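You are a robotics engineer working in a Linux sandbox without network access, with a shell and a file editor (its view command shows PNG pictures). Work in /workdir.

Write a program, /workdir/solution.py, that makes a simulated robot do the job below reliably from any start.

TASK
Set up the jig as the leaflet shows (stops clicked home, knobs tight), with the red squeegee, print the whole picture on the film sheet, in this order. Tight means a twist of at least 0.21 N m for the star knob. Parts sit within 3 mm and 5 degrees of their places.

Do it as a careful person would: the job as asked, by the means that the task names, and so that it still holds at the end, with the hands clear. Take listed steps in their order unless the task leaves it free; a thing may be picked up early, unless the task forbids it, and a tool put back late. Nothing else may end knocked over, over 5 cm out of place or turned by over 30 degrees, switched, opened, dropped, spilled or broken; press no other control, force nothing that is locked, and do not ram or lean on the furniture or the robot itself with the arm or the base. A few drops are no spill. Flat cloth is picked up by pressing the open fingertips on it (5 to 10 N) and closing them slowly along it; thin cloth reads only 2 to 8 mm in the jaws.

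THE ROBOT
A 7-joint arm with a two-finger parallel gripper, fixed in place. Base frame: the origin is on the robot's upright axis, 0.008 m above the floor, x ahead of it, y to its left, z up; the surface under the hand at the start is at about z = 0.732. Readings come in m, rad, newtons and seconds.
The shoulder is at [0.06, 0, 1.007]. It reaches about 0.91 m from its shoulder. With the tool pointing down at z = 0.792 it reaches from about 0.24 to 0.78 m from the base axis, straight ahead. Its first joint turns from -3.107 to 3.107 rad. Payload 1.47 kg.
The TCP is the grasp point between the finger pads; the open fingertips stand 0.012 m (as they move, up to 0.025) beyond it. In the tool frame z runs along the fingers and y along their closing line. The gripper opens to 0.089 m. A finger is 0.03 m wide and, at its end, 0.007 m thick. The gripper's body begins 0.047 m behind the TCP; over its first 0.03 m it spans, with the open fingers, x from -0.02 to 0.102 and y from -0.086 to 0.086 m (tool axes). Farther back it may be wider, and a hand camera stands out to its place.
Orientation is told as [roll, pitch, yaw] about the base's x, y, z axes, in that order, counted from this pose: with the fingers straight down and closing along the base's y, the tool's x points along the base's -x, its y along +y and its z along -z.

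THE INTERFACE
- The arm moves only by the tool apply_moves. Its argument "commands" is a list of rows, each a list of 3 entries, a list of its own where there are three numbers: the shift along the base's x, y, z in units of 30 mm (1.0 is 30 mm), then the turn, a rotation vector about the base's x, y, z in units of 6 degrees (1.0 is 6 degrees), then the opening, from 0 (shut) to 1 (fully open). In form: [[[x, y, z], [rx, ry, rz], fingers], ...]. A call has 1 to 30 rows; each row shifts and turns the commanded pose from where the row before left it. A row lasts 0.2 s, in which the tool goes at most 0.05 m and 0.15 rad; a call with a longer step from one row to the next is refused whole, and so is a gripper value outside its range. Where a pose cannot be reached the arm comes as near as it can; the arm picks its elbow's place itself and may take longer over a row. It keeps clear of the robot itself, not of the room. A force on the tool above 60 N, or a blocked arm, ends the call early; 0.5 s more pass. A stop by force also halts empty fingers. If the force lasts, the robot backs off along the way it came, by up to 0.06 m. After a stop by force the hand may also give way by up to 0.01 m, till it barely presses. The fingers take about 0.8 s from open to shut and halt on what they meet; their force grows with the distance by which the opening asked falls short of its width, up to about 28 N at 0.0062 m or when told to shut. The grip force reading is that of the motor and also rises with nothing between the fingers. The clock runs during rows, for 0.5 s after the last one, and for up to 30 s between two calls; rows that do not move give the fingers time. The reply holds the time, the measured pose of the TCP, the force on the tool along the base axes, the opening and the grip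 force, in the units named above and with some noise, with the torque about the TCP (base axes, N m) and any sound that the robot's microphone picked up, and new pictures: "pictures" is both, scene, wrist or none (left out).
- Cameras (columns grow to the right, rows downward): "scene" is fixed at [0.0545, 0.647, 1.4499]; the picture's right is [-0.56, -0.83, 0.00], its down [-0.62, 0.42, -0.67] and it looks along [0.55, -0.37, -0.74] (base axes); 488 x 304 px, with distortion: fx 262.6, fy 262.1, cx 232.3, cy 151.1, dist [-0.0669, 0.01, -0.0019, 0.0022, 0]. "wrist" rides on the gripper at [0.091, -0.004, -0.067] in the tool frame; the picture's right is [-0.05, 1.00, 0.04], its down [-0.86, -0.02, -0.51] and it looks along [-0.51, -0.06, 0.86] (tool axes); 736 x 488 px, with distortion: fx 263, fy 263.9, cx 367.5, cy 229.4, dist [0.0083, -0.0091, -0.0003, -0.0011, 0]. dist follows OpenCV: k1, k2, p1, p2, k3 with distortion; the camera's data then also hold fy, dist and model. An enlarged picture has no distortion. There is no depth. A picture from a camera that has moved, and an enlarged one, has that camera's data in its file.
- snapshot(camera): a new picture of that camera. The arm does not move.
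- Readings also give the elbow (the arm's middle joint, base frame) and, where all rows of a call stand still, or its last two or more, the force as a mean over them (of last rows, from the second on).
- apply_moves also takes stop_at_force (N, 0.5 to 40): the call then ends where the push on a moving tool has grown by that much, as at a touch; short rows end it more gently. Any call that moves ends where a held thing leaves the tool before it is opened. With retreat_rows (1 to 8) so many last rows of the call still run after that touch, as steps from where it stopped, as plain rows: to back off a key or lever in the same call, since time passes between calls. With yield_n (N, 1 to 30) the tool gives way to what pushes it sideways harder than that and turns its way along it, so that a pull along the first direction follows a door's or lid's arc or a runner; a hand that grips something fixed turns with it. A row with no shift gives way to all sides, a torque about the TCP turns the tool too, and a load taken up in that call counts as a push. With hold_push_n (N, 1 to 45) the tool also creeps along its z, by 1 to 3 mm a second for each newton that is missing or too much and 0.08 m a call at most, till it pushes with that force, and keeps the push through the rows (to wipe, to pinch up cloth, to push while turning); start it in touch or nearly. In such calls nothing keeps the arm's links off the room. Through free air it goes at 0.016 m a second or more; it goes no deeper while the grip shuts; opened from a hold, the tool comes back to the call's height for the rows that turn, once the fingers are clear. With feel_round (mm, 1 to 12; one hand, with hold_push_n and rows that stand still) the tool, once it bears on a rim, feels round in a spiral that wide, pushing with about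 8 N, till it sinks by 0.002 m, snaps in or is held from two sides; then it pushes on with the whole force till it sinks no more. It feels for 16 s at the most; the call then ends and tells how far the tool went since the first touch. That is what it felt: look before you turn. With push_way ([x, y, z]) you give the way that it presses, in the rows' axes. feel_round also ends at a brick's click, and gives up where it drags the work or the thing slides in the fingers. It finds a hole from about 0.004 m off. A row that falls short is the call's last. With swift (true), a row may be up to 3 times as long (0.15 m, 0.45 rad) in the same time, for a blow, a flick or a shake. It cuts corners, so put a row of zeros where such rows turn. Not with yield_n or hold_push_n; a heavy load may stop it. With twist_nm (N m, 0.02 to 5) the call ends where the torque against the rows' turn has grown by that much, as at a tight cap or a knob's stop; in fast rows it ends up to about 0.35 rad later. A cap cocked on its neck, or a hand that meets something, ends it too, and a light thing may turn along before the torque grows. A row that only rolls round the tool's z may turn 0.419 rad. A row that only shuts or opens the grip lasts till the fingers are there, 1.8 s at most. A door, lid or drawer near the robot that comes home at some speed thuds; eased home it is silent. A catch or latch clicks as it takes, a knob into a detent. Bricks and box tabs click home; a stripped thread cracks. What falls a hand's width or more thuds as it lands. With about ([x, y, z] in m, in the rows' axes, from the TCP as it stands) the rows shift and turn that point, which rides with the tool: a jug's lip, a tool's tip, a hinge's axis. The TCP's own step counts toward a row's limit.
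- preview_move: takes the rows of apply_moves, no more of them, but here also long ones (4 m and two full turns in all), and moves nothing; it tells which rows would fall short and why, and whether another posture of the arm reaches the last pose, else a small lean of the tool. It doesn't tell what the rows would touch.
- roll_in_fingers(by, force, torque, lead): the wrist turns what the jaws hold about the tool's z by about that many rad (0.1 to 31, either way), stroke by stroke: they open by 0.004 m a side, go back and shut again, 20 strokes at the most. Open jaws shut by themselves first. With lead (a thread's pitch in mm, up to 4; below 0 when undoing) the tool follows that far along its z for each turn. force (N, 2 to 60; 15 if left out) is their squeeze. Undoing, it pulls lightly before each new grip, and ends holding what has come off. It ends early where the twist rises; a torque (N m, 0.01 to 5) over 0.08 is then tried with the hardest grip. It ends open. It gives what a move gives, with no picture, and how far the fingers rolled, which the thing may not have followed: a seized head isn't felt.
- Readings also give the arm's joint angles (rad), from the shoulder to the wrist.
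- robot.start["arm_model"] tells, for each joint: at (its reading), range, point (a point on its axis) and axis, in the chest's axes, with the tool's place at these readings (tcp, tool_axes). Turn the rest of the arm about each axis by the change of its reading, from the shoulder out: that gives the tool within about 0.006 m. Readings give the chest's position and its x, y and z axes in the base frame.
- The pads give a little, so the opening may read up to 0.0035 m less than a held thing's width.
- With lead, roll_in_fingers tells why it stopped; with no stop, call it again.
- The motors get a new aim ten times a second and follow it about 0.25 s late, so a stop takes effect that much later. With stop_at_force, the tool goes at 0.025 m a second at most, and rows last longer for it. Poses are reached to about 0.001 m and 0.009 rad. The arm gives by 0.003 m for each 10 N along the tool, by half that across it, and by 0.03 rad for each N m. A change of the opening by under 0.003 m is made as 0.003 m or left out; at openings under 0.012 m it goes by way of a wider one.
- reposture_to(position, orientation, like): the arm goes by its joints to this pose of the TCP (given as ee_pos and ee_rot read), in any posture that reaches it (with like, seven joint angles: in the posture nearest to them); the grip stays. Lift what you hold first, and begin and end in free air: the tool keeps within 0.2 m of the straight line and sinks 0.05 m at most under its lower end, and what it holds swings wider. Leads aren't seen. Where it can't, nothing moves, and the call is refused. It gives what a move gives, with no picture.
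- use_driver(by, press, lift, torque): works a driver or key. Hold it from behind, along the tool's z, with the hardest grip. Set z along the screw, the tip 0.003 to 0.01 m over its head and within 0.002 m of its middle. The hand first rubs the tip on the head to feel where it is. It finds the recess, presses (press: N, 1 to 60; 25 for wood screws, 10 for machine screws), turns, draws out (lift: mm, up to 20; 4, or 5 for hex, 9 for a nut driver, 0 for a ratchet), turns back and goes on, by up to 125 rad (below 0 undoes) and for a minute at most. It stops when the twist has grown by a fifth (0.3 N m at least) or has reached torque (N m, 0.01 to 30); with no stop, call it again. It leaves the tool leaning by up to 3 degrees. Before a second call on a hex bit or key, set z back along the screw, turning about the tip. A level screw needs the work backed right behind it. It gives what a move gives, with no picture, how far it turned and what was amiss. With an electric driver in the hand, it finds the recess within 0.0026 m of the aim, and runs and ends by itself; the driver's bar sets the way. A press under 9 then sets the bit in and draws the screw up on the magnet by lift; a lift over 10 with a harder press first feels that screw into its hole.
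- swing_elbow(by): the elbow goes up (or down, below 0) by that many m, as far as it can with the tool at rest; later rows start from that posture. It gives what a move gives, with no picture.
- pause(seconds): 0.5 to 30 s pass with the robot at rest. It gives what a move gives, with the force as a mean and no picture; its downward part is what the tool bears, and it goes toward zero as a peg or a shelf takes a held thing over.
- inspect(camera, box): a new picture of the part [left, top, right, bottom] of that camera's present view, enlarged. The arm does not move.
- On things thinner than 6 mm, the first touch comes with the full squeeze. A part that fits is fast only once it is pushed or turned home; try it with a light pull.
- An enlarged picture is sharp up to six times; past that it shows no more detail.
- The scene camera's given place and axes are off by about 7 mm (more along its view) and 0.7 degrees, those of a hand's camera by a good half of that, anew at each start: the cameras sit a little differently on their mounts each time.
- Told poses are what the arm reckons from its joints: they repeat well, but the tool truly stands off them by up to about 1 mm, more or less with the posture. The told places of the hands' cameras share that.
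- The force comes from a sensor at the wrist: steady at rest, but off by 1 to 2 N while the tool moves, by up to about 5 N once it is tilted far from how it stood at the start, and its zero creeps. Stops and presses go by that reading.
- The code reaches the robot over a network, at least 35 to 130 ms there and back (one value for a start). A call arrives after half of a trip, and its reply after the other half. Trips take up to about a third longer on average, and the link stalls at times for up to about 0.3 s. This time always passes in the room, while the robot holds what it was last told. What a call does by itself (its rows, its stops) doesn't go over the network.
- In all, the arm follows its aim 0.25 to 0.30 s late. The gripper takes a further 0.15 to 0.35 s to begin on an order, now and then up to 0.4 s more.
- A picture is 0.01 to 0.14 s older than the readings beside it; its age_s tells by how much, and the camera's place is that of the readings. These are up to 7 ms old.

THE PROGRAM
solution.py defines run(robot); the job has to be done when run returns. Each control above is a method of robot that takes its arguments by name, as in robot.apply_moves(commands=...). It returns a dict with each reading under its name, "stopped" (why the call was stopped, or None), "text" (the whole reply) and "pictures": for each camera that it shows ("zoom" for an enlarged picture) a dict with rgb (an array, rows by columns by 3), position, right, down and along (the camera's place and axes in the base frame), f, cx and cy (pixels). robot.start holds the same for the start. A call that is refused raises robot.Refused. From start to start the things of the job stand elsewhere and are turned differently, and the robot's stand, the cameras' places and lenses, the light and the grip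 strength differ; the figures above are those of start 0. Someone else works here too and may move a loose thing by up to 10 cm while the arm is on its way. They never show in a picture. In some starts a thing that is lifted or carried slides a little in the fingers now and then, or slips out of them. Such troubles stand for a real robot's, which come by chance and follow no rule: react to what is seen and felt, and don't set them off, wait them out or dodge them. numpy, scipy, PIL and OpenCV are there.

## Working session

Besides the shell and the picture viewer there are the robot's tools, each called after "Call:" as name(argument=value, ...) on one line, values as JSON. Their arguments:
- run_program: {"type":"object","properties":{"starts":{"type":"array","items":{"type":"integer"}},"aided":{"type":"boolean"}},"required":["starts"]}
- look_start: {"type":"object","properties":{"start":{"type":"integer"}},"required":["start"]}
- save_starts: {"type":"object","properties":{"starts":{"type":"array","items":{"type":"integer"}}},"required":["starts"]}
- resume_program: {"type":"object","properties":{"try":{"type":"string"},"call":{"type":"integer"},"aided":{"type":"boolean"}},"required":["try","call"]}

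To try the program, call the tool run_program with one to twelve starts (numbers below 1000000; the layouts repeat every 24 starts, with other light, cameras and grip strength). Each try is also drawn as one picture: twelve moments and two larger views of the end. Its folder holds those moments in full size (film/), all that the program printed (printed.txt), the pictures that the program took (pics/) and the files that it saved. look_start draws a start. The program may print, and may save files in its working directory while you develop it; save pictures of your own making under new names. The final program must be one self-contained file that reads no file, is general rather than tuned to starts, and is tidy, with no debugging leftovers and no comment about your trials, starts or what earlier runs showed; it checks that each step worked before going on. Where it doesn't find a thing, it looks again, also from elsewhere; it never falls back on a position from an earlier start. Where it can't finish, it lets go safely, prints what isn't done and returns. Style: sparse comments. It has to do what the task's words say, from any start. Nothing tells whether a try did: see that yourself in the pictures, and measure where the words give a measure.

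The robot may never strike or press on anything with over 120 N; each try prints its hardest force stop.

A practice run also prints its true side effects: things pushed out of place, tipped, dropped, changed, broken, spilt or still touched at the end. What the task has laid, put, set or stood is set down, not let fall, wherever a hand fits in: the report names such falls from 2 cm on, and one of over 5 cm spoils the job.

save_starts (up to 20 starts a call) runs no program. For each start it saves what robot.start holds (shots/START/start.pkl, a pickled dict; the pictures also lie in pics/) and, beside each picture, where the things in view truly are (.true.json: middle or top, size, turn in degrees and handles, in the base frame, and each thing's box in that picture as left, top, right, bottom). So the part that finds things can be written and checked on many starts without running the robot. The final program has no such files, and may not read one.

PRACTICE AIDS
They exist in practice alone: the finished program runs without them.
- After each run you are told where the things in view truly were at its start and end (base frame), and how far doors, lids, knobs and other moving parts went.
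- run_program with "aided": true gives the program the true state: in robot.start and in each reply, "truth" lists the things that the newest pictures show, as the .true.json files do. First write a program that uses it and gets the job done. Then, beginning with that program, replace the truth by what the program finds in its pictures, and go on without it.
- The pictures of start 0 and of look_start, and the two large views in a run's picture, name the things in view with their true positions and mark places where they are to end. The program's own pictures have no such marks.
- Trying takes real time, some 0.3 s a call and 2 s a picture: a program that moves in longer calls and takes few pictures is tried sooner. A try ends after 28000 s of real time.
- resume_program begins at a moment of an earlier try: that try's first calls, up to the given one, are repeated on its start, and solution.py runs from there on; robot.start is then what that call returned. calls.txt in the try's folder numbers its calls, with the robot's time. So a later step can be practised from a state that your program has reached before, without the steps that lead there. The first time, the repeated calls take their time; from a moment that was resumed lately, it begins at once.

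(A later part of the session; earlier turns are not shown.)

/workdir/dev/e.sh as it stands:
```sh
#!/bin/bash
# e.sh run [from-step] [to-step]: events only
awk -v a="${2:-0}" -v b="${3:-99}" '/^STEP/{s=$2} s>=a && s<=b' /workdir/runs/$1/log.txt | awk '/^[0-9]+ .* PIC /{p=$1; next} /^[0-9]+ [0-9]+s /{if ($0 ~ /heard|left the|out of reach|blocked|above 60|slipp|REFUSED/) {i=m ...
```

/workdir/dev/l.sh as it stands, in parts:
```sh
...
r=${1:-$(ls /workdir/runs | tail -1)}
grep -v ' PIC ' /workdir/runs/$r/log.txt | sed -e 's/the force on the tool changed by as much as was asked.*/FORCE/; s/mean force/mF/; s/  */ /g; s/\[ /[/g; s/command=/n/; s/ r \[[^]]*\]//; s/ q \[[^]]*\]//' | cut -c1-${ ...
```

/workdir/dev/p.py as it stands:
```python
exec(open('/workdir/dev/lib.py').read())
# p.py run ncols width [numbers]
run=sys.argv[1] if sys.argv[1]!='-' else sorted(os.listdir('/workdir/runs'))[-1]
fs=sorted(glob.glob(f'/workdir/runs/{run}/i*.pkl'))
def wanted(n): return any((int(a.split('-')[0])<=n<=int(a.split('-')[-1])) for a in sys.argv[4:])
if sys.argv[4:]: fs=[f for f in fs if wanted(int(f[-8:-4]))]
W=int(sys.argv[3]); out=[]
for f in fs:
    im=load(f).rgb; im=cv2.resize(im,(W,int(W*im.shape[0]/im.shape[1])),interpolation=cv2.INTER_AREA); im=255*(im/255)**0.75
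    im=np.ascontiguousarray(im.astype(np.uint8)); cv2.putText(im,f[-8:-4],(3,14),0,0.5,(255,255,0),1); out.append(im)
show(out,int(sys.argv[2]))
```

Call:
run_program(starts=[0,1,2,3,4,5,6,7,8,9,10,11], aided=true)

```text
start 0: the program ran to its end; ended at 1079 s after 407 calls; force stops 0; side effects: the hand isn't clear of pj knob2; picture: runs/022_start0/film.png
truly, at the start (base frame, m): teal printing screen middle [0.483, 0.517, 0.745], turned 56.0 degrees; brass spacer middle [0.624, -0.059, 0.746], turned 92.0 degrees; brass spacer middle [0.466, -0.109, 0.746], turned -10.0 degrees; brass spacer middle [0.508, -0.131, 0.746], turned 160.0 degrees; brass spacer middle [0.651, -0.326, 0.746], turned 72.0 degrees; clamp bar middle [0.465, -0.247, 0.737], turned -82.0 degrees; clamp bar middle [0.487, -0.328, 0.737], turned -73.0 degrees; register stop middle [0.601, -0.192, 0.74], turned -80.0 degrees; register stop middle [0.58, -0.079, 0.74], turned 170.0 degrees; star knob middle [0.418, -0.199, 0.745], turned 90.0 degrees; star knob middle [0.415, -0.074, 0.745], turned -97.0 degrees; star knob middle [0.392, -0.115, 0.745], turned 98.0 degrees; star knob middle [0.649, -0.411, 0.745], turned -14.0 degrees; red squeegee middle [0.667, -0.146, 0.789], turned -86.0 degrees; film sheet middle [0.492, 0.141, 0.75], its own corners [[0.375, 0.218, 0.75], [0.389, 0.048, 0.75], [0.608, 0.065, 0.75], [0.595, 0.235, 0.75]], 100% lying open
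truly, at the end (base frame, m): teal printing screen middle [0.5, 0.141, 0.765], turned -86.0 degrees; brass spacer middle [0.575, 0.275, 0.764], turned -108.0 degrees; clamp bar middle [0.49, 0.269, 0.782], turned -86.0 degrees; clamp bar middle [0.509, 0.016, 0.782], turned -85.0 degrees; register stop middle [0.648, 0.214, 0.761], turned -55.0 degrees; register stop middle [0.657, 0.094, 0.761], turned 88.0 degrees; star knob middle [0.418, -0.199, 0.745], turned 90.0 degrees; star knob middle [0.494, 0.091, 0.768], turned -31.0 degrees; star knob middle [0.574, 0.275, 0.799], turned 116.0 degrees; star knob middle [0.649, -0.411, 0.745], turned -14.0 degrees; red squeegee middle [0.667, -0.146, 0.789], turned -86.0 degrees; film sheet middle [0.492, 0.141, 0.75], its own corners [[0.375, 0.218, 0.75], [0.389, 0.048, 0.75], [0.608, 0.065, 0.75], [0.595, 0.235, 0.75]], 100% lying open; leaflet middle [0.862, 0.07, 0.859], turned -79.0 degrees
Not done (the hand has no room there): tighten knob 1, knob 2, tighten knob 2, knob 3, tighten knob 3, knob 4, tighten knob 4, print

start 1: the program ran to its end; ended at 697 s after 365 calls; force stops 0; side effects: none; picture: runs/022_start1/film.png
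truly, at the start (base frame, m): teal printing screen middle [0.556, 0.544, 0.762], turned -3.0 degrees; brass spacer middle [0.552, -0.195, 0.763], turned -121.0 degrees; brass spacer middle [0.482, -0.368, 0.763], turned -81.0 degrees; brass spacer middle [0.685, -0.064, 0.763], turned 177.0 degrees; brass spacer middle [0.52, -0.097, 0.763], turned 80.0 degrees; clamp bar middle [0.782, -0.122, 0.754], turned -176.0 degrees; clamp bar middle [0.681, -0.347, 0.754], turned 75.0 degrees; register stop middle [0.447, -0.116, 0.758], turned -34.0 degrees; register stop middle [0.63, -0.118, 0.758], turned 166.0 degrees; register stop middle [0.589, -0.128, 0.758], turned 38.0 degrees; star knob middle [0.626, -0.406, 0.763], turned 105.0 degrees; star knob middle [0.454, -0.181, 0.763], turned -128.0 degrees; star knob middle [0.614, -0.192, 0.763], turned 169.0 degrees; star knob middle [0.679, -0.154, 0.763], turned -23.0 degrees; red squeegee middle [0.734, -0.168, 0.807], turned -88.0 degrees; film sheet middle [0.569, 0.126, 0.768], its own corners [[0.456, 0.206, 0.768], [0.463, 0.036, 0.768], [0.683, 0.045, 0.768], [0.676, 0.215, 0.768]], 100% lying open
truly, at the end (base frame, m): teal printing screen middle [0.556, 0.544, 0.762], turned -3.0 degrees; brass spacer middle [0.552, -0.195, 0.763], turned -121.0 degrees; brass spacer middle [0.482, -0.368, 0.763], turned -81.0 degrees; brass spacer middle [0.685, -0.064, 0.763], turned 177.0 degrees; brass spacer middle [0.52, -0.097, 0.763], turned 80.0 degrees; clamp bar middle [0.782, -0.122, 0.754], turned -176.0 degrees; clamp bar middle [0.681, -0.347, 0.754], turned 75.0 degrees; register stop middle [0.728, 0.192, 0.778], turned 71.0 degrees; register stop middle [0.487, -0.239, 0.758], turned -174.0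 degrees; register stop middle [0.464, -0.258, 0.758], turned -172.0 degrees; star knob middle [0.454, -0.181, 0.763], turned -128.0 degrees; star knob middle [0.614, -0.192, 0.763], turned 169.0 degrees; star knob middle [0.679, -0.154, 0.763], turned -23.0 degrees; red squeegee middle [0.734, -0.168, 0.807], turned -88.0 degrees; film sheet middle [0.576, 0.123, 0.768], its own corners [[0.464, 0.205, 0.768], [0.468, 0.035, 0.768], [0.688, 0.04, 0.768], [0.684, 0.21, 0.768]], 100% lying open
Not done (the stop did not go on): stop 2, stop 3, screen, spacer 1, spacer 2, spacer 3, spacer 4, bar 1, bar 2, knob 1, tighten knob 1, knob 2, tighten knob 2, knob 3, tighten knob 3, knob 4, tighten knob 4, print

start 2: the program ran to its end; ended at 660 s after 256 calls; force stops 0; side effects: none; picture: runs/022_start2/film.png
truly, at the start (base frame, m): teal printing screen middle [0.537, 0.339, 0.751], turned 39.0 degrees; brass spacer middle [0.492, -0.337, 0.752], turned -46.0 degrees; brass spacer middle [0.381, -0.273, 0.752], turned 173.0 degrees; brass spacer middle [0.656, -0.199, 0.752], turned -76.0 degrees; brass spacer middle [0.727, -0.367, 0.752], turned -156.0 degrees; clamp bar middle [0.383, -0.445, 0.743], turned -102.0 degrees; clamp bar middle [0.33, -0.59, 0.743], turned -149.0 degrees; register stop middle [0.452, -0.288, 0.746], turned 80.0 degrees; register stop middle [0.63, -0.278, 0.746], turned -53.0 degrees; register stop middle [0.343, -0.356, 0.746], turned -103.0 degrees; star knob middle [0.314, -0.302, 0.751], turned 97.0 degrees; star knob middle [0.506, -0.283, 0.751], turned 164.0 degrees; star knob middle [0.293, -0.237, 0.751], turned -121.0 degrees; star knob middle [0.683, -0.422, 0.751], turned -139.0 degrees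; red squeegee middle [0.562, -0.377, 0.795], turned -95.0 degrees; film sheet middle [0.436, -0.065, 0.757], its own corners [[0.333, 0.029, 0.756], [0.319, -0.14, 0.757], [0.538, -0.159, 0.756], [0.553, 0.01, 0.757]], 100% lying open
truly, at the end (base frame, m): teal printing screen middle [0.444, -0.065, 0.771], turned -94.0 degrees; brass spacer middle [0.492, -0.337, 0.752], turned -46.0 degrees; brass spacer middle [0.539, 0.054, 0.77], turned 137.0 degrees; brass spacer middle [0.653, -0.2, 0.752], turned -101.0 degrees; brass spacer middle [0.727, -0.367, 0.752], turned -156.0 degrees; clamp bar middle [0.383, -0.445, 0.743], turned -102.0 degrees; clamp bar middle [0.33, -0.59, 0.743], turned -149.0 degrees; register stop middle [0.602, -0.019, 0.767], turned -68.0 degrees; register stop middle [0.591, -0.138, 0.767], turned 14.0 degrees; star knob middle [0.314, -0.302, 0.751], turned 97.0 degrees; star knob middle [0.506, -0.283, 0.751], turned 164.0 degrees; star knob middle [0.293, -0.237, 0.751], turned -121.0 degrees; star knob middle [0.683, -0.422, 0.751], turned -139.0 degrees; red squeegee middle [0.562, -0.377, 0.795], turned -95.0 degrees; film sheet middle [0.436, -0.065, 0.757], its own corners [[0.333, 0.029, 0.756], [0.319, -0.14, 0.757], [0.538, -0.159, 0.756], [0.553, 0.01, 0.757]], 100% lying open; leaflet middle [0.835, -0.124, 0.871], turned -106.0 degrees
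Not done (the spacer did not go on): spacer 1, spacer 2, spacer 3, spacer 4, bar 1, bar 2, knob 1, tighten knob 1, knob 2, tighten knob 2, knob 3, tighten knob 3, knob 4, tighten knob 4, print

start 3: the program ran to its end; ended at 518 s after 243 calls; force stops 0; side effects: none; picture: runs/022_start3/film.png
truly, at the start (base frame, m): teal printing screen middle [0.118, 0.649, 0.749], turned 120.0 degrees; brass spacer middle [0.534, 0.103, 0.75], turned -17.0 degrees; brass spacer middle [0.409, 0.151, 0.75], turned 72.0 degrees; brass spacer middle [0.434, 0.076, 0.75], turned -125.0 degrees; brass spacer middle [0.567, 0.258, 0.75], turned -38.0 degrees; clamp bar middle [0.592, 0.046, 0.741], turned -50.0 degrees; clamp bar middle [0.726, 0.009, 0.741], turned 128.0 degrees; register stop middle [0.58, 0.289, 0.744], turned -95.0 degrees; register stop middle [0.558, 0.422, 0.744], turned 68.0 degrees; star knob middle [0.521, 0.321, 0.749], turned -103.0 degrees; star knob middle [0.739, 0.189, 0.749], turned 104.0 degrees; star knob middle [0.406, 0.203, 0.749], turned 123.0 degrees; star knob middle [0.476, 0.174, 0.749], turned 2.0 degrees; red squeegee middle [0.645, 0.285, 0.793], turned -45.0 degrees; film sheet middle [0.324, 0.386, 0.754], its own corners [[0.187, 0.368, 0.754], [0.308, 0.248, 0.754], [0.462, 0.405, 0.754], [0.341, 0.524, 0.754]], 100% lying open; leaflet middle [0.617, 0.643, 0.859], turned -49.0 degrees
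truly, at the end (base frame, m): teal printing screen middle [0.118, 0.649, 0.749], turned 120.0 degrees; brass spacer middle [0.534, 0.103, 0.75], turned -17.0 degrees; brass spacer middle [0.409, 0.151, 0.75], turned 72.0 degrees; brass spacer middle [0.434, 0.076, 0.75], turned -125.0 degrees; clamp bar middle [0.592, 0.046, 0.741], turned -50.0 degrees; clamp bar middle [0.726, 0.009, 0.741], turned 128.0 degrees; register stop middle [0.395, 0.544, 0.765], turned -55.0 degrees; register stop middle [0.242, 0.479, 0.765], turned 175.0 degrees; star knob middle [0.521, 0.321, 0.749], turned -103.0 degrees; star knob middle [0.739, 0.189, 0.749], turned 104.0 degrees; star knob middle [0.406, 0.203, 0.749], turned 123.0 degrees; star knob middle [0.476, 0.174, 0.749], turned 2.0 degrees; red squeegee middle [0.645, 0.285, 0.793], turned -45.0 degrees; film sheet middle [0.324, 0.386, 0.754], its own corners [[0.187, 0.368, 0.754], [0.308, 0.248, 0.754], [0.462, 0.405, 0.754], [0.341, 0.524, 0.754]], 100% lying open; retarder tin middle [0.318, 1.007, 0.772], turned -39.0 degrees; table glue tin middle [0.253, 1.113, 0.772], turned -53.0 degrees
Not done (the screen is not where it was): screen, spacer 1, spacer 2, spacer 3, spacer 4, bar 1, bar 2, knob 1, tighten knob 1, knob 2, tighten knob 2, knob 3, tighten knob 3, knob 4, tighten knob 4, print

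start 4: the program ran to its end; ended at 1156 s after 500 calls; force stops 0; side effects: none; picture: runs/022_start4/film.png
truly, at the start (base frame, m): teal printing screen middle [0.072, 0.71, 0.746], turned -69.0 degrees; brass spacer middle [0.403, 0.147, 0.747], turned 42.0 degrees; brass spacer middle [0.592, 0.461, 0.747], turned -28.0 degrees; brass spacer middle [0.717, 0.233, 0.747], turned 23.0 degrees; brass spacer middle [0.702, 0.382, 0.747], turned -81.0 degrees; clamp bar middle [0.548, 0.184, 0.738], turned -63.0 degrees; clamp bar middle [0.728, 0.146, 0.738], turned -52.0 degrees; register stop middle [0.536, 0.257, 0.741], turned -28.0 degrees; register stop middle [0.605, 0.096, 0.741], turned 102.0 degrees; register stop middle [0.427, 0.308, 0.741], turned 66.0 degrees; star knob middle [0.672, 0.423, 0.746], turned -54.0 degrees; star knob middle [0.652, 0.16, 0.746], turned 128.0 degrees; star knob middle [0.524, 0.38, 0.746], turned -56.0 degrees; star knob middle [0.501, 0.318, 0.746], turned -162.0 degrees; red squeegee middle [0.639, 0.358, 0.79], turned -40.0 degrees; film sheet middle [0.311, 0.435, 0.752], its own corners [[0.175, 0.406, 0.751], [0.305, 0.296, 0.752], [0.447, 0.464, 0.751], [0.317, 0.574, 0.752]], 100% lying open
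truly, at the end (base frame, m): teal printing screen middle [0.316, 0.442, 0.766], turned -40.0 degrees; brass spacer middle [0.164, 0.458, 0.765], turned 52.0 degrees; brass spacer middle [0.716, 0.233, 0.747], turned 22.0 degrees; clamp bar middle [0.559, 0.192, 0.738], turned -64.0 degrees; clamp bar middle [0.728, 0.146, 0.738], turned -52.0 degrees; register stop middle [0.461, 0.52, 0.762], turned -167.0 degrees; star knob middle [0.672, 0.423, 0.746], turned -54.0 degrees; star knob middle [0.652, 0.16, 0.746], turned 128.0 degrees; star knob middle [0.524, 0.38, 0.746], turned -56.0 degrees; star knob middle [0.501, 0.318, 0.746], turned -162.0 degrees; red squeegee middle [0.639, 0.358, 0.79], turned -40.0 degrees; film sheet middle [0.311, 0.435, 0.752], its own corners [[0.175, 0.406, 0.751], [0.305, 0.296, 0.752], [0.447, 0.464, 0.751], [0.317, 0.574, 0.752]], 100% lying open
Not done (the spacer did not go on): spacer 3, spacer 4, bar 1, bar 2, knob 1, tighten knob 1, knob 2, tighten knob 2, knob 3, tighten knob 3, knob 4, tighten knob 4, print

start 5: the program ran to its end; ended at 475 s after 178 calls; force stops 0; side effects: none; picture: runs/022_start5/film.png
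truly, at the start (base frame, m): teal printing screen middle [0.013, 0.747, 0.744], turned -132.0 degrees; brass spacer middle [0.467, 0.151, 0.745], turned -30.0 degrees; brass spacer middle [0.608, 0.007, 0.745], turned -100.0 degrees; brass spacer middle [0.546, 0.431, 0.745], turned 141.0 degrees; brass spacer middle [0.401, 0.213, 0.745], turned -116.0 degrees; clamp bar middle [0.565, 0.182, 0.736], turned -45.0 degrees; clamp bar middle [0.659, 0.163, 0.736], turned -51.0 degrees; register stop middle [0.44, 0.299, 0.74], turned 124.0 degrees; register stop middle [0.355, 0.209, 0.74], turned 160.0 degrees; register stop middle [0.662, 0.397, 0.74], turned 58.0 degrees; star knob middle [0.355, 0.168, 0.745], turned -136.0 degrees; star knob middle [0.469, 0.264, 0.745], turned -88.0 degrees; star knob middle [0.407, 0.273, 0.745], turned 37.0 degrees; star knob middle [0.523, 0.316, 0.745], turned -132.0 degrees; red squeegee middle [0.63, 0.351, 0.789], turned -39.0 degrees; film sheet middle [0.301, 0.423, 0.75], its own corners [[0.166, 0.392, 0.75], [0.297, 0.284, 0.75], [0.437, 0.454, 0.75], [0.305, 0.562, 0.75]], 100% lying open
truly, at the end (base frame, m): teal printing screen middle [0.013, 0.747, 0.744], turned -132.0 degrees; brass spacer middle [0.467, 0.151, 0.745], turned -30.0 degrees; brass spacer middle [0.608, 0.007, 0.745], turned -100.0 degrees; brass spacer middle [0.546, 0.431, 0.745], turned 141.0 degrees; brass spacer middle [0.401, 0.213, 0.745], turned -116.0 degrees; clamp bar middle [0.565, 0.182, 0.736], turned -45.0 degrees; clamp bar middle [0.659, 0.163, 0.736], turned -51.0 degrees; register stop middle [0.357, 0.586, 0.76], turned 113.0 degrees; register stop middle [0.45, 0.51, 0.76], turned 120.0 degrees; register stop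 middle [0.662, 0.397, 0.74], turned 58.0 degrees; star knob middle [0.702, 0.046, 0.745], turned -165.0 degrees; star knob middle [0.469, 0.264, 0.745], turned -88.0 degrees; star knob middle [0.407, 0.273, 0.745], turned 37.0 degrees; star knob middle [0.523, 0.316, 0.745], turned -132.0 degrees; red squeegee middle [0.63, 0.351, 0.789], turned -39.0 degrees; film sheet middle [0.301, 0.423, 0.75], its own corners [[0.166, 0.392, 0.75], [0.297, 0.284, 0.75], [0.437, 0.454, 0.75], [0.305, 0.562, 0.75]], 100% lying open
Not done (the stop is not where it was): stop 3, screen, spacer 1, spacer 2, spacer 3, spacer 4, bar 1, bar 2, knob 1, tighten knob 1, knob 2, tighten knob 2, knob 3, tighten knob 3, knob 4, tighten knob 4, print

start 6: the program ran to its end; ended at 633 s after 239 calls; force stops 0; side effects: none; picture: runs/022_start6/film.png
truly, at the start (base frame, m): teal printing screen middle [0.474, 0.391, 0.751], turned 92.0 degrees; brass spacer middle [0.6, -0.122, 0.752], turned -104.0 degrees; brass spacer middle [0.229, 0.086, 0.752], turned 111.0 degrees; brass spacer middle [0.629, -0.373, 0.752], turned -102.0 degrees; brass spacer middle [0.383, -0.2, 0.752], turned -53.0 degrees; clamp bar middle [0.321, -0.361, 0.743], turned 88.0 degrees; clamp bar middle [0.415, -0.542, 0.743], turned -84.0 degrees; register stop middle [0.411, -0.293, 0.747], turned -44.0 degrees; register stop middle [0.612, -0.083, 0.747], turned 12.0 degrees; register stop middle [0.447, -0.292, 0.747], turned -67.0 degrees; star knob middle [0.627, 0.003, 0.752], turned -125.0 degrees; star knob middle [0.317, -0.214, 0.752], turned 21.0 degrees; star knob middle [0.365, -0.152, 0.752], turned -156.0 degrees; star knob middle [0.467, -0.163, 0.752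], turned 166.0 degrees; red squeegee middle [0.53, -0.271, 0.796], turned -93.0 degrees; film sheet middle [0.392, 0.037, 0.757], its own corners [[0.287, 0.127, 0.757], [0.278, -0.043, 0.757], [0.498, -0.054, 0.757], [0.506, 0.116, 0.757]], 100% lying open
truly, at the end (base frame, m): teal printing screen middle [0.474, 0.391, 0.751], turned 92.0 degrees; brass spacer middle [0.6, -0.122, 0.752], turned -104.0 degrees; brass spacer middle [0.229, 0.086, 0.752], turned 111.0 degrees; brass spacer middle [0.629, -0.373, 0.752], turned -102.0 degrees; brass spacer middle [0.383, -0.2, 0.752], turned -53.0 degrees; clamp bar middle [0.321, -0.361, 0.743], turned 88.0 degrees; clamp bar middle [0.415, -0.542, 0.743], turned -84.0 degrees; register stop middle [0.557, 0.089, 0.768], turned 19.0 degrees; register stop middle [0.55, -0.031, 0.769], turned -138.0 degrees; register stop middle [0.438, -0.266, 0.747], turned 138.0 degrees; star knob middle [0.627, 0.003, 0.752], turned -125.0 degrees; star knob middle [0.317, -0.214, 0.752], turned 21.0 degrees; star knob middle [0.365, -0.152, 0.752], turned -156.0 degrees; star knob middle [0.467, -0.163, 0.752], turned 166.0 degrees; red squeegee middle [0.53, -0.271, 0.796], turned -93.0 degrees; film sheet middle [0.392, 0.037, 0.757], its own corners [[0.287, 0.127, 0.757], [0.278, -0.043, 0.757], [0.498, -0.054, 0.757], [0.506, 0.116, 0.757]], 100% lying open
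Not done (the stop did not go on): stop 2, stop 3, screen, spacer 1, spacer 2, spacer 3, spacer 4, bar 1, bar 2, knob 1, tighten knob 1, knob 2, tighten knob 2, knob 3, tighten knob 3, knob 4, tighten knob 4, print

start 7: the program ran to its end; ended at 295 s after 150 calls; force stops 0; side effects: none; picture: runs/022_start7/film.png
truly, at the start (base frame, m): teal printing screen middle [0.198, 0.696, 0.745], turned 118.0 degrees; brass spacer middle [0.646, 0.14, 0.746], turned -58.0 degrees; brass spacer middle [0.685, 0.385, 0.746], turned 111.0 degrees; brass spacer middle [0.532, 0.076, 0.746], turned 137.0 degrees; brass spacer middle [0.537, 0.275, 0.746], turned -93.0 degrees; clamp bar middle [0.663, 0.049, 0.737], turned -35.0 degrees; clamp bar middle [0.79, 0.061, 0.737], turned -45.0 degrees; register stop middle [0.444, 0.092, 0.74], turned -156.0 degrees; register stop middle [0.582, 0.09, 0.74], turned -81.0 degrees; register stop middle [0.207, 0.311, 0.74], turned 143.0 degrees; star knob middle [0.574, 0.308, 0.745], turned 96.0 degrees; star knob middle [0.56, 0.172, 0.745], turned 79.0 degrees; star knob middle [0.814, 0.27, 0.745], turned 111.0 degrees; star knob middle [0.464, 0.186, 0.745], turned 106.0 degrees; red squeegee middle [0.692, 0.273, 0.789], turned -44.0 degrees; film sheet middle [0.37, 0.372, 0.75], its own corners [[0.233, 0.352, 0.75], [0.355, 0.234, 0.75], [0.508, 0.392, 0.75], [0.386, 0.51, 0.75]], 100% lying open
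truly, at the end (base frame, m): teal printing screen middle [0.198, 0.696, 0.745], turned 118.0 degrees; brass spacer middle [0.646, 0.14, 0.746], turned -58.0 degrees; brass spacer middle [0.685, 0.385, 0.746], turned 111.0 degrees; brass spacer middle [0.532, 0.076, 0.746], turned 137.0 degrees; brass spacer middle [0.537, 0.275, 0.746], turned -93.0 degrees; clamp bar middle [0.663, 0.049, 0.737], turned -35.0 degrees; clamp bar middle [0.79, 0.061, 0.737], turned -45.0 degrees; register stop middle [0.472, 0.113, 0.74], turned -63.0 degrees; register stop middle [0.582, 0.09, 0.74], turned -81.0 degrees; register stop middle [0.207, 0.311, 0.74], turned 143.0 degrees; star knob middle [0.574, 0.308, 0.745], turned 96.0 degrees; star knob middle [0.56, 0.172, 0.745], turned 79.0 degrees; star knob middle [0.814, 0.27, 0.745], turned 111.0 degrees; star knob middle [0.464, 0.186, 0.745], turned 106.0 degrees; red squeegee middle [0.692, 0.273, 0.789], turned -44.0 degrees; film sheet middle [0.37, 0.372, 0.75], its own corners [[0.233, 0.352, 0.75], [0.355, 0.234, 0.75], [0.508, 0.392, 0.75], [0.386, 0.51, 0.75]], 100% lying open
Not done (no posture reaches that place): stop 1, stop 2, stop 3, screen, spacer 1, spacer 2, spacer 3, spacer 4, bar 1, bar 2, knob 1, tighten knob 1, knob 2, tighten knob 2, knob 3, tighten knob 3, knob 4, tighten knob 4, print

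start 8: the program ran to its end; ended at 927 s after 313 calls; force stops 0; side effects: the hand isn't clear of pj knob1; picture: runs/022_start8/film.png
truly, at the start (base frame, m): teal printing screen middle [0.157, 0.604, 0.762], turned -10.0 degrees; brass spacer middle [0.503, 0.119, 0.763], turned 90.0 degrees; brass spacer middle [0.492, 0.174, 0.763], turned 7.0 degrees; brass spacer middle [0.588, 0.163, 0.763], turned -83.0 degrees; brass spacer middle [0.623, 0.226, 0.763], turned -149.0 degrees; clamp bar middle [0.647, 0.063, 0.754], turned -51.0 degrees; clamp bar middle [0.725, 0.008, 0.754], turned -68.0 degrees; register stop middle [0.663, 0.233, 0.757], turned -154.0 degrees; register stop middle [0.803, -0.035, 0.757], turned 97.0 degrees; register stop middle [0.53, 0.203, 0.757], turned -69.0 degrees; star knob middle [0.604, 0.422, 0.762], turned -73.0 degrees; star knob middle [0.594, 0.471, 0.762], turned -173.0 degrees; star knob middle [0.732, 0.312, 0.762], turned 147.0 degrees; star knob middle [0.404, 0.105, 0.762], turned 53.0 degrees; red squeegee middle [0.712, 0.241, 0.806], turned -45.0 degrees; film sheet middle [0.391, 0.343, 0.767], its own corners [[0.253, 0.324, 0.767], [0.374, 0.205, 0.767], [0.529, 0.362, 0.767], [0.407, 0.481, 0.767]], 100% lying open
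truly, at the end (base frame, m): teal printing screen middle [0.397, 0.349, 0.782], turned -44.0 degrees; clamp bar middle [0.306, 0.439, 0.799], turned -45.0 degrees; clamp bar middle [0.487, 0.26, 0.799], turned -45.0 degrees; register stop middle [0.547, 0.416, 0.778], turned -54.0 degrees; register stop middle [0.461, 0.5, 0.778], turned 139.0 degrees; star knob middle [0.604, 0.422, 0.762], turned -73.0 degrees; star knob middle [0.366, 0.498, 0.816], turned -166.0 degrees; star knob middle [0.732, 0.312, 0.762], turned 147.0 degrees; star knob middle [0.398, 0.372, 0.786], turned 54.0 degrees; red squeegee middle [0.712, 0.241, 0.806], turned -45.0 degrees; film sheet middle [0.391, 0.343, 0.767], its own corners [[0.253, 0.324, 0.767], [0.374, 0.205, 0.767], [0.529, 0.362, 0.767], [0.407, 0.481, 0.767]], 100% lying open; leaflet middle [0.703, 0.593, 0.889], turned -41.0 degrees
Not done (the hand has no room there): tighten knob 1, knob 2, tighten knob 2, knob 3, tighten knob 3, knob 4, tighten knob 4, print

start 9: the program ran to its end; ended at 920 s after 359 calls; force stops 0; side effects: none; picture: runs/022_start9/film.png
truly, at the start (base frame, m): teal printing screen middle [0.476, 0.335, 0.762], turned -165.0 degrees; brass spacer middle [0.253, -0.28, 0.763], turned 32.0 degrees; brass spacer middle [0.376, -0.326, 0.763], turned -34.0 degrees; brass spacer middle [0.462, -0.33, 0.763], turned 93.0 degrees; brass spacer middle [0.632, -0.171, 0.763], turned -160.0 degrees; clamp bar middle [0.349, -0.457, 0.754], turned -97.0 degrees; clamp bar middle [0.353, -0.534, 0.754], turned -98.0 degrees; register stop middle [0.473, -0.266, 0.758], turned -127.0 degrees; register stop middle [0.26, -0.585, 0.758], turned 16.0 degrees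; register stop middle [0.461, -0.372, 0.758], turned -158.0 degrees; star knob middle [0.632, -0.467, 0.763], turned -152.0 degrees; star knob middle [0.308, -0.388, 0.763], turned -27.0 degrees; star knob middle [0.401, -0.593, 0.763], turned 65.0 degrees; star knob middle [0.623, -0.415, 0.763], turned 107.0 degrees; red squeegee middle [0.528, -0.392, 0.807], turned -95.0 degrees; film sheet middle [0.399, -0.081, 0.768], its own corners [[0.297, 0.013, 0.768], [0.283, -0.156, 0.768], [0.502, -0.174, 0.768], [0.516, -0.005, 0.768]], 100% lying open
truly, at the end (base frame, m): teal printing screen middle [0.476, 0.335, 0.762], turned -165.0 degrees; brass spacer middle [0.376, -0.326, 0.763], turned -34.0 degrees; brass spacer middle [0.462, -0.33, 0.763], turned 93.0 degrees; brass spacer middle [0.632, -0.171, 0.763], turned -160.0 degrees; clamp bar middle [0.349, -0.457, 0.754], turned -97.0 degrees; clamp bar middle [0.353, -0.534, 0.754], turned -98.0 degrees; register stop middle [0.565, -0.034, 0.779], turned 12.0 degrees; register stop middle [0.417, 0.042, 0.78], turned 119.0 degrees; register stop middle [0.555, -0.154, 0.779], turned -3.0 degrees; star knob middle [0.632, -0.467, 0.763], turned -152.0 degrees; star knob middle [0.308, -0.388, 0.763], turned -27.0 degrees; star knob middle [0.401, -0.593, 0.763], turned 65.0 degrees; star knob middle [0.623, -0.415, 0.763], turned 107.0 degrees; red squeegee middle [0.528, -0.392, 0.807], turned -95.0 degrees; film sheet middle [0.399, -0.081, 0.768], its own corners [[0.297, 0.013, 0.768], [0.283, -0.156, 0.768], [0.502, -0.174, 0.768], [0.516, -0.005, 0.768]], 100% lying open
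Not done (no stop is to be seen): stop 3, screen, spacer 1, spacer 2, spacer 3, spacer 4, bar 1, bar 2, knob 1, tighten knob 1, knob 2, tighten knob 2, knob 3, tighten knob 3, knob 4, tighten knob 4, print

start 10: the program ran to its end; ended at 764 s after 343 calls; force stops 0; side effects: none; picture: runs/022_start10/film.png
truly, at the start (base frame, m): teal printing screen middle [0.176, 0.786, 0.752], turned -94.0 degrees; brass spacer middle [0.56, -0.04, 0.753], turned 33.0 degrees; brass spacer middle [0.402, 0.156, 0.753], turned 39.0 degrees; brass spacer middle [0.763, 0.23, 0.753], turned -173.0 degrees; brass spacer middle [0.683, 0.308, 0.753], turned 11.0 degrees; clamp bar middle [0.518, 0.102, 0.744], turned -62.0 degrees; clamp bar middle [0.668, -0.018, 0.744], turned 162.0 degrees; register stop middle [0.509, 0.271, 0.748], turned -32.0 degrees; register stop middle [0.645, 0.19, 0.748], turned -31.0 degrees; star knob middle [0.484, -0.011, 0.753], turned -75.0 degrees; star knob middle [0.47, 0.168, 0.753], turned 25.0 degrees; star knob middle [0.455, 0.241, 0.753], turned 2.0 degrees; star knob middle [0.572, 0.448, 0.753], turned 173.0 degrees; red squeegee middle [0.636, 0.273, 0.797], turned -51.0 degrees; film sheet middle [0.33, 0.412, 0.758], its own corners [[0.191, 0.41, 0.758], [0.297, 0.277, 0.758], [0.469, 0.415, 0.758], [0.363, 0.547, 0.758]], 100% lying open
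truly, at the end (base frame, m): teal printing screen middle [0.336, 0.418, 0.772], turned -51.0 degrees; brass spacer middle [0.542, -0.042, 0.753], turned 32.0 degrees; brass spacer middle [0.324, 0.57, 0.771], turned 138.0 degrees; brass spacer middle [0.19, 0.463, 0.771], turned 108.0 degrees; clamp bar middle [0.518, 0.102, 0.744], turned -62.0 degrees; clamp bar middle [0.668, -0.018, 0.744], turned 162.0 degrees; register stop middle [0.259, 0.514, 0.769], turned 75.0 degrees; star knob middle [0.484, -0.011, 0.753], turned -75.0 degrees; star knob middle [0.47, 0.168, 0.753], turned 25.0 degrees; star knob middle [0.455, 0.241, 0.753], turned 2.0 degrees; star knob middle [0.572, 0.448, 0.753], turned 173.0 degrees; red squeegee middle [0.636, 0.273, 0.797], turned -51.0 degrees; film sheet middle [0.33, 0.412, 0.758], its own corners [[0.191, 0.41, 0.758], [0.297, 0.277, 0.758], [0.469, 0.415, 0.758], [0.363, 0.547, 0.758]], 100% lying open
Not done (the spacer did not go on): spacer 3, spacer 4, bar 1, bar 2, knob 1, tighten knob 1, knob 2, tighten knob 2, knob 3, tighten knob 3, knob 4, tighten knob 4, print

start 11: the program ran to its end; ended at 333 s after 179 calls; force stops 0; side effects: none; picture: runs/022_start11/film.png
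truly, at the start (base frame, m): teal printing screen middle [0.11, 0.667, 0.749], turned -19.0 degrees; brass spacer middle [0.534, 0.305, 0.75], turned 65.0 degrees; brass spacer middle [0.468, 0.176, 0.75], turned -88.0 degrees; brass spacer middle [0.453, 0.228, 0.75], turned 90.0 degrees; brass spacer middle [0.427, 0.044, 0.75], turned -89.0 degrees; clamp bar middle [0.57, 0.074, 0.741], turned -32.0 degrees; clamp bar middle [0.622, 0.02, 0.741], turned -40.0 degrees; register stop middle [0.495, 0.455, 0.745], turned -59.0 degrees; register stop middle [0.34, 0.131, 0.745], turned -114.0 degrees; star knob middle [0.492, 0.107, 0.75], turned 4.0 degrees; star knob middle [0.395, 0.11, 0.75], turned 22.0 degrees; star knob middle [0.626, 0.37, 0.75], turned -4.0 degrees; star knob middle [0.492, 0.508, 0.75], turned 145.0 degrees; red squeegee middle [0.625, 0.281, 0.794], turned -44.0 degrees; film sheet middle [0.303, 0.379, 0.755], its own corners [[0.165, 0.358, 0.755], [0.288, 0.24, 0.755], [0.44, 0.399, 0.755], [0.318, 0.517, 0.755]], 100% lying open
truly, at the end (base frame, m): teal printing screen middle [0.11, 0.667, 0.749], turned -19.0 degrees; brass spacer middle [0.534, 0.305, 0.75], turned 65.0 degrees; brass spacer middle [0.477, 0.178, 0.75], turned -89.0 degrees; brass spacer middle [0.453, 0.228, 0.75], turned 90.0 degrees; brass spacer middle [0.427, 0.044, 0.75], turned -89.0 degrees; clamp bar middle [0.57, 0.074, 0.741], turned -32.0 degrees; clamp bar middle [0.622, 0.02, 0.741], turned -40.0 degrees; register stop middle [0.443, 0.183, 0.745], turned 84.0 degrees; star knob middle [0.492, 0.107, 0.75], turned 4.0 degrees; star knob middle [0.404, 0.114, 0.75], turned 23.0 degrees; star knob middle [0.626, 0.37, 0.75], turned -4.0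 degrees; star knob middle [0.492, 0.508, 0.75], turned 145.0 degrees; red squeegee middle [0.625, 0.281, 0.794], turned -44.0 degrees; film sheet middle [0.303, 0.379, 0.755], its own corners [[0.166, 0.358, 0.755], [0.288, 0.241, 0.755], [0.44, 0.4, 0.755], [0.318, 0.517, 0.755]], 100% lying open
Not done (the stop keeps sliding in the fingers): stop 1, stop 2, stop 3, screen, spacer 1, spacer 2, spacer 3, spacer 4, bar 1, bar 2, knob 1, tighten knob 1, knob 2, tighten knob 2, knob 3, tighten knob 3, knob 4, tighten knob 4, print
```

```bash
cd /workdir; for s in 0 1 2 3 4 5 6 7 8 9 10 11; do echo "== $s"; dev/e.sh 022_start$s | grep -E "FAILED|^jig|^plate|left the|thud" | cut -c1-130; done
```

```text
== 0
jig 0.9707 [0.4997 0.1422 0.75 ] 0.0798 [0.0011 -0.0001 0.0799] [0.0054 0.001 -0.0034] [-0.0042 0.0028 -0.0042]
plate 0.0012
138 314s fit_spacer/carry/travel stopped in row 6: the held thing left the tool; the commanded pose is now the measured one
134 FAILED fit_spacer the arm did not arrive (stopped in row 6: the held thing left the tool; the commanded pose is now the measur
226 FAILED fit_spacer no way to take the spacer
242 536s fit_spacer/make_room/set_down/carry/travel stopped in row 5: the held thing left the tool; the commanded pose is now the 
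238 FAILED fit_spacer the arm did not arrive (stopped in row 5: the held thing left the tool; the commanded pose is now the measur
342 FAILED set_knob the knob is not where it was
365 FAILED tighten the hand has no room there
373 FAILED tighten the hand has no room there
381 FAILED tighten the hand has no room there
389 FAILED tighten the hand has no room there
397 FAILED tighten the hand has no room there
== 1
jig 0.9603 [0.5769 0.1266 0.767 ] 0.0400 [-0.001 0.0013 0.04 ] [0.0009 0.0045 0.0035] [-0.0036 -0.0007 -0.0021]
plate 0.0005
46 FAILED fit_stop the stop did not go on
60 FAILED let_go the stop keeps sliding in the fingers
84 FAILED fit_stop the stop keeps sliding in the fingers
106 234s fit_stop/carry/travel stopped in row 24: the held thing left the tool; the commanded pose is now the measured one
102 FAILED fit_stop the arm did not arrive (stopped in row 24: the held thing left the tool; the commanded pose is now the measure
121 258s fit_stop/carry/travel stopped in row 24: the held thing left the tool; the commanded pose is now the measured one
117 FAILED fit_stop the arm did not arrive (stopped in row 24: the held thing left the tool; the commanded pose is now the measure
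195 FAILED fit_stop the stop did not click home
223 FAILED fit_stop the stop keeps sliding in the fingers
265 FAILED fit_stop the stop keeps sliding in the fingers
275 FAILED let_go the stop keeps sliding in the fingers
320 FAILED fit_stop the stop keeps sliding in the fingers
343 FAILED fit_stop the stop did not go on
356 FAILED let_go the stop keeps sliding in the fingers
== 2
jig 0.9842 [0.4431 -0.0653 0.755 ] -0.0848 [-0.0011 0.0015 -0.0849] [0.0001 0.0034 -0.0087] [-0.0022 0.0077 -0.0102]
plate 0.0011
160 FAILED fit_spacer the spacer is not where it was
174 FAILED fit_spacer the spacer did not go on
198 FAILED fit_spacer the spacer did not go on
220 FAILED fit_spacer the spacer did not go on
242 FAILED fit_spacer the spacer did not go on
== 3
jig 0.9616 [0.3299 0.3921 0.7531] 0.7956 [0.0001 -0.0005 0.7957] [0.0006 -0.0017 0.0017] [-0.0012 -0.0014 0.0021]
plate 0.0011
78 FAILED fit_stop the fingers missed the stop
138 FAILED fit_stop the stop keeps sliding in the fingers
140 FAILED let_go the arm did not arrive (None)
146 FAILED let_go the arm did not arrive (None)
151 FAILED let_go the arm did not arrive (None)
203 FAILED lay_screen the screen is not where it was
212 FAILED lay_screen the screen is not where it was
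221 FAILED lay_screen the screen is not where it was
230 FAILED lay_screen the screen is not where it was
239 FAILED lay_screen the screen is not where it was
== 4
jig 0.9862 [0.3157 0.4403 0.7498] 0.8681 [-0.0023 0.0017 0.8682] [0.0037 0.0038 0.0037] [-0.0005 0.0061 -0.0056]
plate 0.0011
54 150s fit_stop/carry/travel stopped in row 4: the held thing left the tool; the commanded pose is now the measured one
49 FAILED fit_stop the arm did not arrive (stopped in row 4: the held thing left the tool; the commanded pose is now the measured 
75 FAILED fit_stop the stop did not go on
101 FAILED fit_stop the stop did not go on
115 FAILED let_go the stop keeps sliding in the fingers
139 FAILED fit_stop the stop keeps sliding in the fingers
152 FAILED let_go the stop keeps sliding in the fingers
164 FAILED let_go the stop keeps sliding in the fingers
174 FAILED let_go the stop keeps sliding in the fingers
227 FAILED fit_stop the fingers missed the stop
279 FAILED lay_screen the screen does not lie flat
301 FAILED lay_screen the screen does not lie flat
394 FAILED fit_spacer the spacer is not where it was
410 FAILED fit_spacer the spacer did not go on
436 FAILED fit_spacer the spacer did not go on
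460 FAILED fit_spacer the spacer did not go on
488 FAILED fit_spacer the spacer did not go on
== 5
jig 0.9729 [0.3067 0.4285 0.7489] 0.8884 [-0.0016 -0.0001 0.8884] [0.0051 0.0062 -0.0021] [0.0053 0.0071 0.0026]
plate 0.0007
51 FAILED fit_stop the stop is not where it was
135 FAILED fit_stop the stop is not where it was
145 FAILED fit_stop the stop is not where it was
155 FAILED fit_stop the stop is not where it was
164 FAILED fit_stop the stop is not where it was
174 FAILED fit_stop the stop is not where it was
== 6
jig 0.9793 [0.4001 0.0363 0.7557] -0.0477 [-0.001 0.0012 -0.0478] [0.0008 -0.0027 -0.0071] [0.0068 0.0034 -0.0044]
plate 0.0011
101 FAILED fit_stop the stop did not click home
146 FAILED fit_stop the stop did not go on
172 FAILED fit_stop the stop did not go on
198 FAILED fit_stop the stop did not go on
224 FAILED fit_stop the stop did not go on
== 7
jig 0.9838 [0.3762 0.3779 0.7496] 0.8030 [-0.0005 -0.0005 0.8031] [0.0018 0.0032 -0.0053] [-0.003 0.0064 0.0003]
plate 0.0008
35 FAILED fit_stop the stop is not where it was
46 FAILED fit_stop no posture reaches that place
79 FAILED fit_stop no posture reaches that place
101 FAILED fit_stop no posture reaches that place
124 FAILED fit_stop no posture reaches that place
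141 FAILED let_go the stop keeps sliding in the fingers
== 8
jig 0.9738 [0.397 0.349 0.767] 0.7953 [-0. -0.0015 0.7953] [0.0029 -0.0003 -0.0068] [0.0002 -0.0063 0.0002]
plate 0.0005
60 FAILED fit_stop the stop is not where it was
249 FAILED set_knob the knob is not where it was
271 FAILED tighten the hand has no room there
279 FAILED tighten the hand has no room there
287 FAILED tighten the hand has no room there
295 FAILED tighten the hand has no room there
303 FAILED tighten the hand has no room there
== 9
jig 0.9838 [0.4071 -0.0814 0.7671] -0.0805 [-0.0008 0.0008 -0.0805] [0.0039 0.0004 -0.0026] [0.0016 0.0061 0.002 ]
plate 0.0008
46 FAILED fit_stop the stop keeps sliding in the fingers
56 FAILED let_go the stop keeps sliding in the fingers
79 FAILED fit_stop the stop keeps sliding in the fingers
155 FAILED fit_stop the stop did not click home
216 FAILED fit_stop no stop is to be seen
263 FAILED fit_stop no stop is to be seen
309 FAILED fit_stop no stop is to be seen
355 FAILED fit_stop no stop is to be seen
== 10
jig 0.9727 [0.3358 0.417 0.7568] 0.6734 [-0.002 0.0005 0.6734] [-0.0011 -0.0017 -0.0047] [-0.0037 0.0005 -0.0105]
plate 0.0012
37 FAILED fit_stop the stop is not where it was
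223 FAILED fit_spacer the spacer is not where it was
241 FAILED fit_spacer the spacer keeps sliding in the fingers
264 FAILED fit_spacer the spacer keeps sliding in the fingers
289 FAILED fit_spacer the spacer keeps sliding in the fingers
300 FAILED let_go the spacer keeps sliding in the fingers
321 FAILED fit_spacer the spacer did not go on
334 FAILED let_go the spacer keeps sliding in the fingers
== 11
jig 0.9616 [0.3073 0.3852 0.7539] 0.8105 [0.0015 0.001 0.8105] [-0.0007 0.0012 0.0012] [0.0013 -0.0056 -0.0003]
plate 0.0021
37 FAILED fit_stop no posture reaches that place
45 FAILED let_go no posture reaches that place
52 FAILED let_go no posture reaches that place
59 FAILED let_go no posture reaches that place
66 FAILED fit_stop no posture reaches that place
100 FAILED fit_stop the stop keeps sliding in the fingers
111 FAILED let_go the stop keeps sliding in the fingers
141 FAILED fit_stop the stop keeps sliding in the fingers
166 FAILED fit_stop the stop keeps sliding in the fingers
```

```bash
cd /workdir && dev/e.sh 022_start1 1 1 | head -48; grep -v PIC runs/022_start1/log.txt | awk '$1>=34 && $1<=50' | sed -e 's/the force on the tool changed by as much as was asked.*/FORCE/; s/mean force.*//; s/  */ /g; s/\[ /[/g; s/command=/n/' | cut -c1-250
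```

```text
 STEP 1 stop 1
32 fit stop 0.98 [-0. -0.5 0. ] [0. -0. 0.002] T jig [0.2 0. 1. ] tilt 90
34 fit stop 0.98 [0.9 -0.1 0. ] [0. -0. 0.002] T jig [-0.7 0.2 1. ] tilt 90
hole 0.5525 TRUE-way 0.89
36 fit stop 0.99 [-2.6 0.7 0. ] [-0. 0. -0.004] T jig [1.8 -0.6 1. ] tilt 90
42 fit stop 0.81 [-1.4 -2.6 8.4] [0.09 -0.047 -0. ] T tool [-4.9 0.5 4.9] tilt 0
slid 0.0099 T tool [0.9 0.5 -1.9] tilt 0
44 fit stop 0.84 [0. 0.1 -1.9] [-0.017 0.009 0. ] T tool [-3.5 0.2 3.9] tilt 6
slid 0.0020 T tool [-5. 0.2 5. ] tilt 6
46 fit stop 0.82 [0.2 0.4 -0.8] [-0.015 0.008 -0. ] T tool [-3. 0.1 2.6] tilt 5
slid 0.0011 T tool [-3.4 0.1 3.5] tilt 5
slip_on 0.0053
46 FAILED fit_stop the stop did not go on
56 fit stop 0.85 [-2.3 0.3 -0.5] [-0.002 -0.018 0. ] T tool [-1.6 0.2 2.2] tilt 92
slid 0.0025 T tool [-3.2 0.2 3.9] tilt 92
58 fit stop 0.85 [4.2 -0.5 1.1] [-0.006 -0.048 -0. ] T tool [-4.1 0.3 5.4] tilt 93
slid 0.0048 T tool [-1.2 0.3 2. ] tilt 93
60 fit stop 0.84 [-5.4 0.7 -0.8] [0.008 0.059 0. ] T tool [-0.5 0.7 2.1] tilt 96
slid 0.0060 T tool [-4.3 0.7 6.1] tilt 96
60 FAILED let_go the stop keeps sliding in the fingers
66 fit stop 0.85 [-0.5 0.1 -0.3] [0. 0.002 0. ] T tool [0.4 -0. 1.3] tilt 92
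slid 0.0005 T tool [0.1 -0. 1.9] tilt 92
72 fit stop 0.98 [-0.1 -0.3 0. ] [-0. 0. 0.004] T jig [0.4 0.3 1. ] tilt 88
74 fit stop 0.97 [-1.3 0.3 0. ] [0. -0. -0.004] T jig [1.7 -0. 1. ] tilt 88
80 fit stop 0.68 [-1.1 -2.1 5.1] [0.091 -0.048 0. ] T tool [-3.2 0.8 3.2] tilt 2
slid 0.0067 T tool [0. 0.8 -1.4] tilt 2
82 fit stop 0.85 [-0.5 -0.9 5.6] [0.049 -0.026 0. ] T tool [-6.7 0.6 7.5] tilt 4
slid 0.0062 T tool [-2.7 0.6 3.4] tilt 4
84 fit stop 0.91 [0.5 0.8 -6.4] [-0.045 0.024 -0. ] T tool [-2.2 -0.2 2.4] tilt 7
slid 0.0069 T tool [-6.5 -0.2 7.2] tilt 7
84 FAILED fit_stop the stop keeps sliding in the fingers
90 fit stop 0.85 [3. -0.4 1.9] [-0.005 -0.039 0. ] T tool [-3.7 0.2 4.8] tilt 92
slid 0.0040 T tool [-2.3 0.2 1.5] tilt 92
92 fit stop 0.84 [-3. 0.4 -0.4] [0.006 0.047 -0. ] T tool [-1.8 0.1 3. ] tilt 95
slid 0.0035 T tool [-3.9 0.1 5.2] tilt 95
94 fit stop 0.85 [0.2 -0. -0.1] [-0.002 -0.014 0. ] T tool [-1.5 -0.2 3.1] tilt 92
slid 0.0003 T tool [-1.3 -0.2 3.1] tilt 92
100 fit stop 0.98 [-0.1 -0.3 0. ] [0. 0. -0.002] T jig [-0.2 -0.4 1. ] tilt 90
102 fit stop 0.99 [-1.9 0.4 0. ] [0. 0. -0.002] T jig [1.6 -0.8 1. ] tilt 90
106 234s fit_stop/carry/travel stopped in row 24: the held thing left the tool; the commanded pose is now the measured one
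102 FAILED fit_stop the arm did not arrive (stopped in row 24: the held thing left the tool; the commanded pose is now the measured one)
 new stop [51. -80. 26.] 0.99 0.0
113 fit stop 0.98 [-0.4 -0.2 0. ] [0. 0. -0.] T jig [0.3 -0.5 1. ] tilt 90
115 fit stop 0.97 [0.2 -0. 0. ] [0. 0. 0.001] T jig [0.2 -0.5 1. ] tilt 90
hole 0.4483 TRUE-way 1.00
117 fit stop 0.98 [0.1 0. 0. ] [0. 0. -0.001] T jig [0.1 -0.5 1. ] tilt 90
121 258s fit_stop/carry/travel stopped in row 24: the held thing left the tool; the commanded pose is now the measured one
117 FAILED fit_stop the arm did not arrive (stopped in row 24: the held thing left the tool; the commanded pose is now the measured one)
35 98s fit_stop/take/travel n26 p [-130.2 -239.3 57.9] r [0.002, -0.522, 3.023] F [-1.1 -1.5 -0.6] T [0.2 -0.09 -0.1 ] w30.4 g0.1 q [-0.3 0.4 0.1 1.9 -0.1 1.3 -0.1] 
37 99s fit_stop/take n2 p [-132.5 -238.4 48.4] r [0.002, -0.522, 3.023] F [-0.5 -1.6 -0.5] T [0.22 -0.03 -0.1 ] w30.4 g0.0 q [-0.4 0.4 0.1 1.9 -0.1 1.3 -0.1]
38 101s fit_stop/take n9 stop_at=6 p [-132.5 -237.7 12.9] r [0.002, -0.524, 3.023] F [-0.8 -1.3 -0.7] T [0.18 -0.05 -0.08] w30.4 g0.1 q [-0.4 0.5 0.1 1.9 -0.1 1.2 -0. ]
39 103s fit_stop/take/jaws n1 p [-132.5 -237.8 12.9] r [0.002, -0.522, 3.014] F [-0.8 -1.3 -0.3] T [0.17 -0.06 -0.08] w16.0 g27.5 q [-0.4 0.5 0.1 1.9 -0.1 1.2 -0. ] 
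40 110s fit_stop/carry/travel n30 p [141.6 39.3 73.3] r [-0.002, 1.051, -2.061] F [2.8 0.1 1. ] T [-0.12 0.28 0.32] w16.0 g28.0 q [-0.7 1. 1. 1.8 0.8 0.3 -1.9]
41 111s fit_stop/carry/travel n5 p [141.2 39.8 47.1] r [-0.004, 1.051, -2.061] F [2.5 0.2 0.9] T [-0.11 0.24 0.28] w16.0 g27.9 q [-0.7 1. 1. 1.8 0.7 0.3 -2. ] 
43 113s fit_stop/carry/travel n8 p [143.1 42.2 40.5] r [-0.002, 0.946, -2.052] F [2.6 0.4 0.6] T [-0.1 0.26 0.26] w16.0 g27.9 q [-0.6 1. 0.9 1.7 0.7 0.3 -1.8] 
45 116s fit_stop/carry/travel n7 p [143.1 42.3 41.8] r [0.01, 0.965, -2.044] F [2.4 0. 0.4] T [-0.03 0.24 0.27] w16.0 g28.0 q [-0.6 1. 0.9 1.7 0.7 0.3 -1.9] 
47 118s fit_stop/slip_on n7 stop_at=4 p [143.3 41.8 27.5] r [0.01, 0.965, -2.044] F [2.5 0.2 1. ] T [-0.08 0.26 0.26] w16.0 g28.3 q [-0.6 1. 0.9 1.7 0.7 0.3 -1.9] stopped in row 6: FORCE
48 135s fit_stop/slip_on/push n3 hold_pu=6 push_wa=[0, 0, -1] feel_ro=4 p [141.4 42.2 27.4] r [0.009, 0.984, -2.108] F [5.4 -6.9 6.5] T [-0.12 0.18 0.13] w16.0 g28.1 q [-0.6 1.1 1. 1.8 0.7 0.2 -1.9] 
49 141s fit_stop/slip_on/push n3 hold_pu=12 push_wa=[0, 0, -1] feel_ro=7 p [141.6 41.3 27. ] r [-0.001, 1.009, -2.103] F [3.5 -0.3 1.4] T [-0.06 0.24 0.28] w16.0 g28.0 q [-0.7 1.1 1. 1.8 0.7 0.2 -1.9] 
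```

```bash
cd /workdir && python3 dev/p.py 022_start1 4 360 36-84
```

```text
(no output)
```

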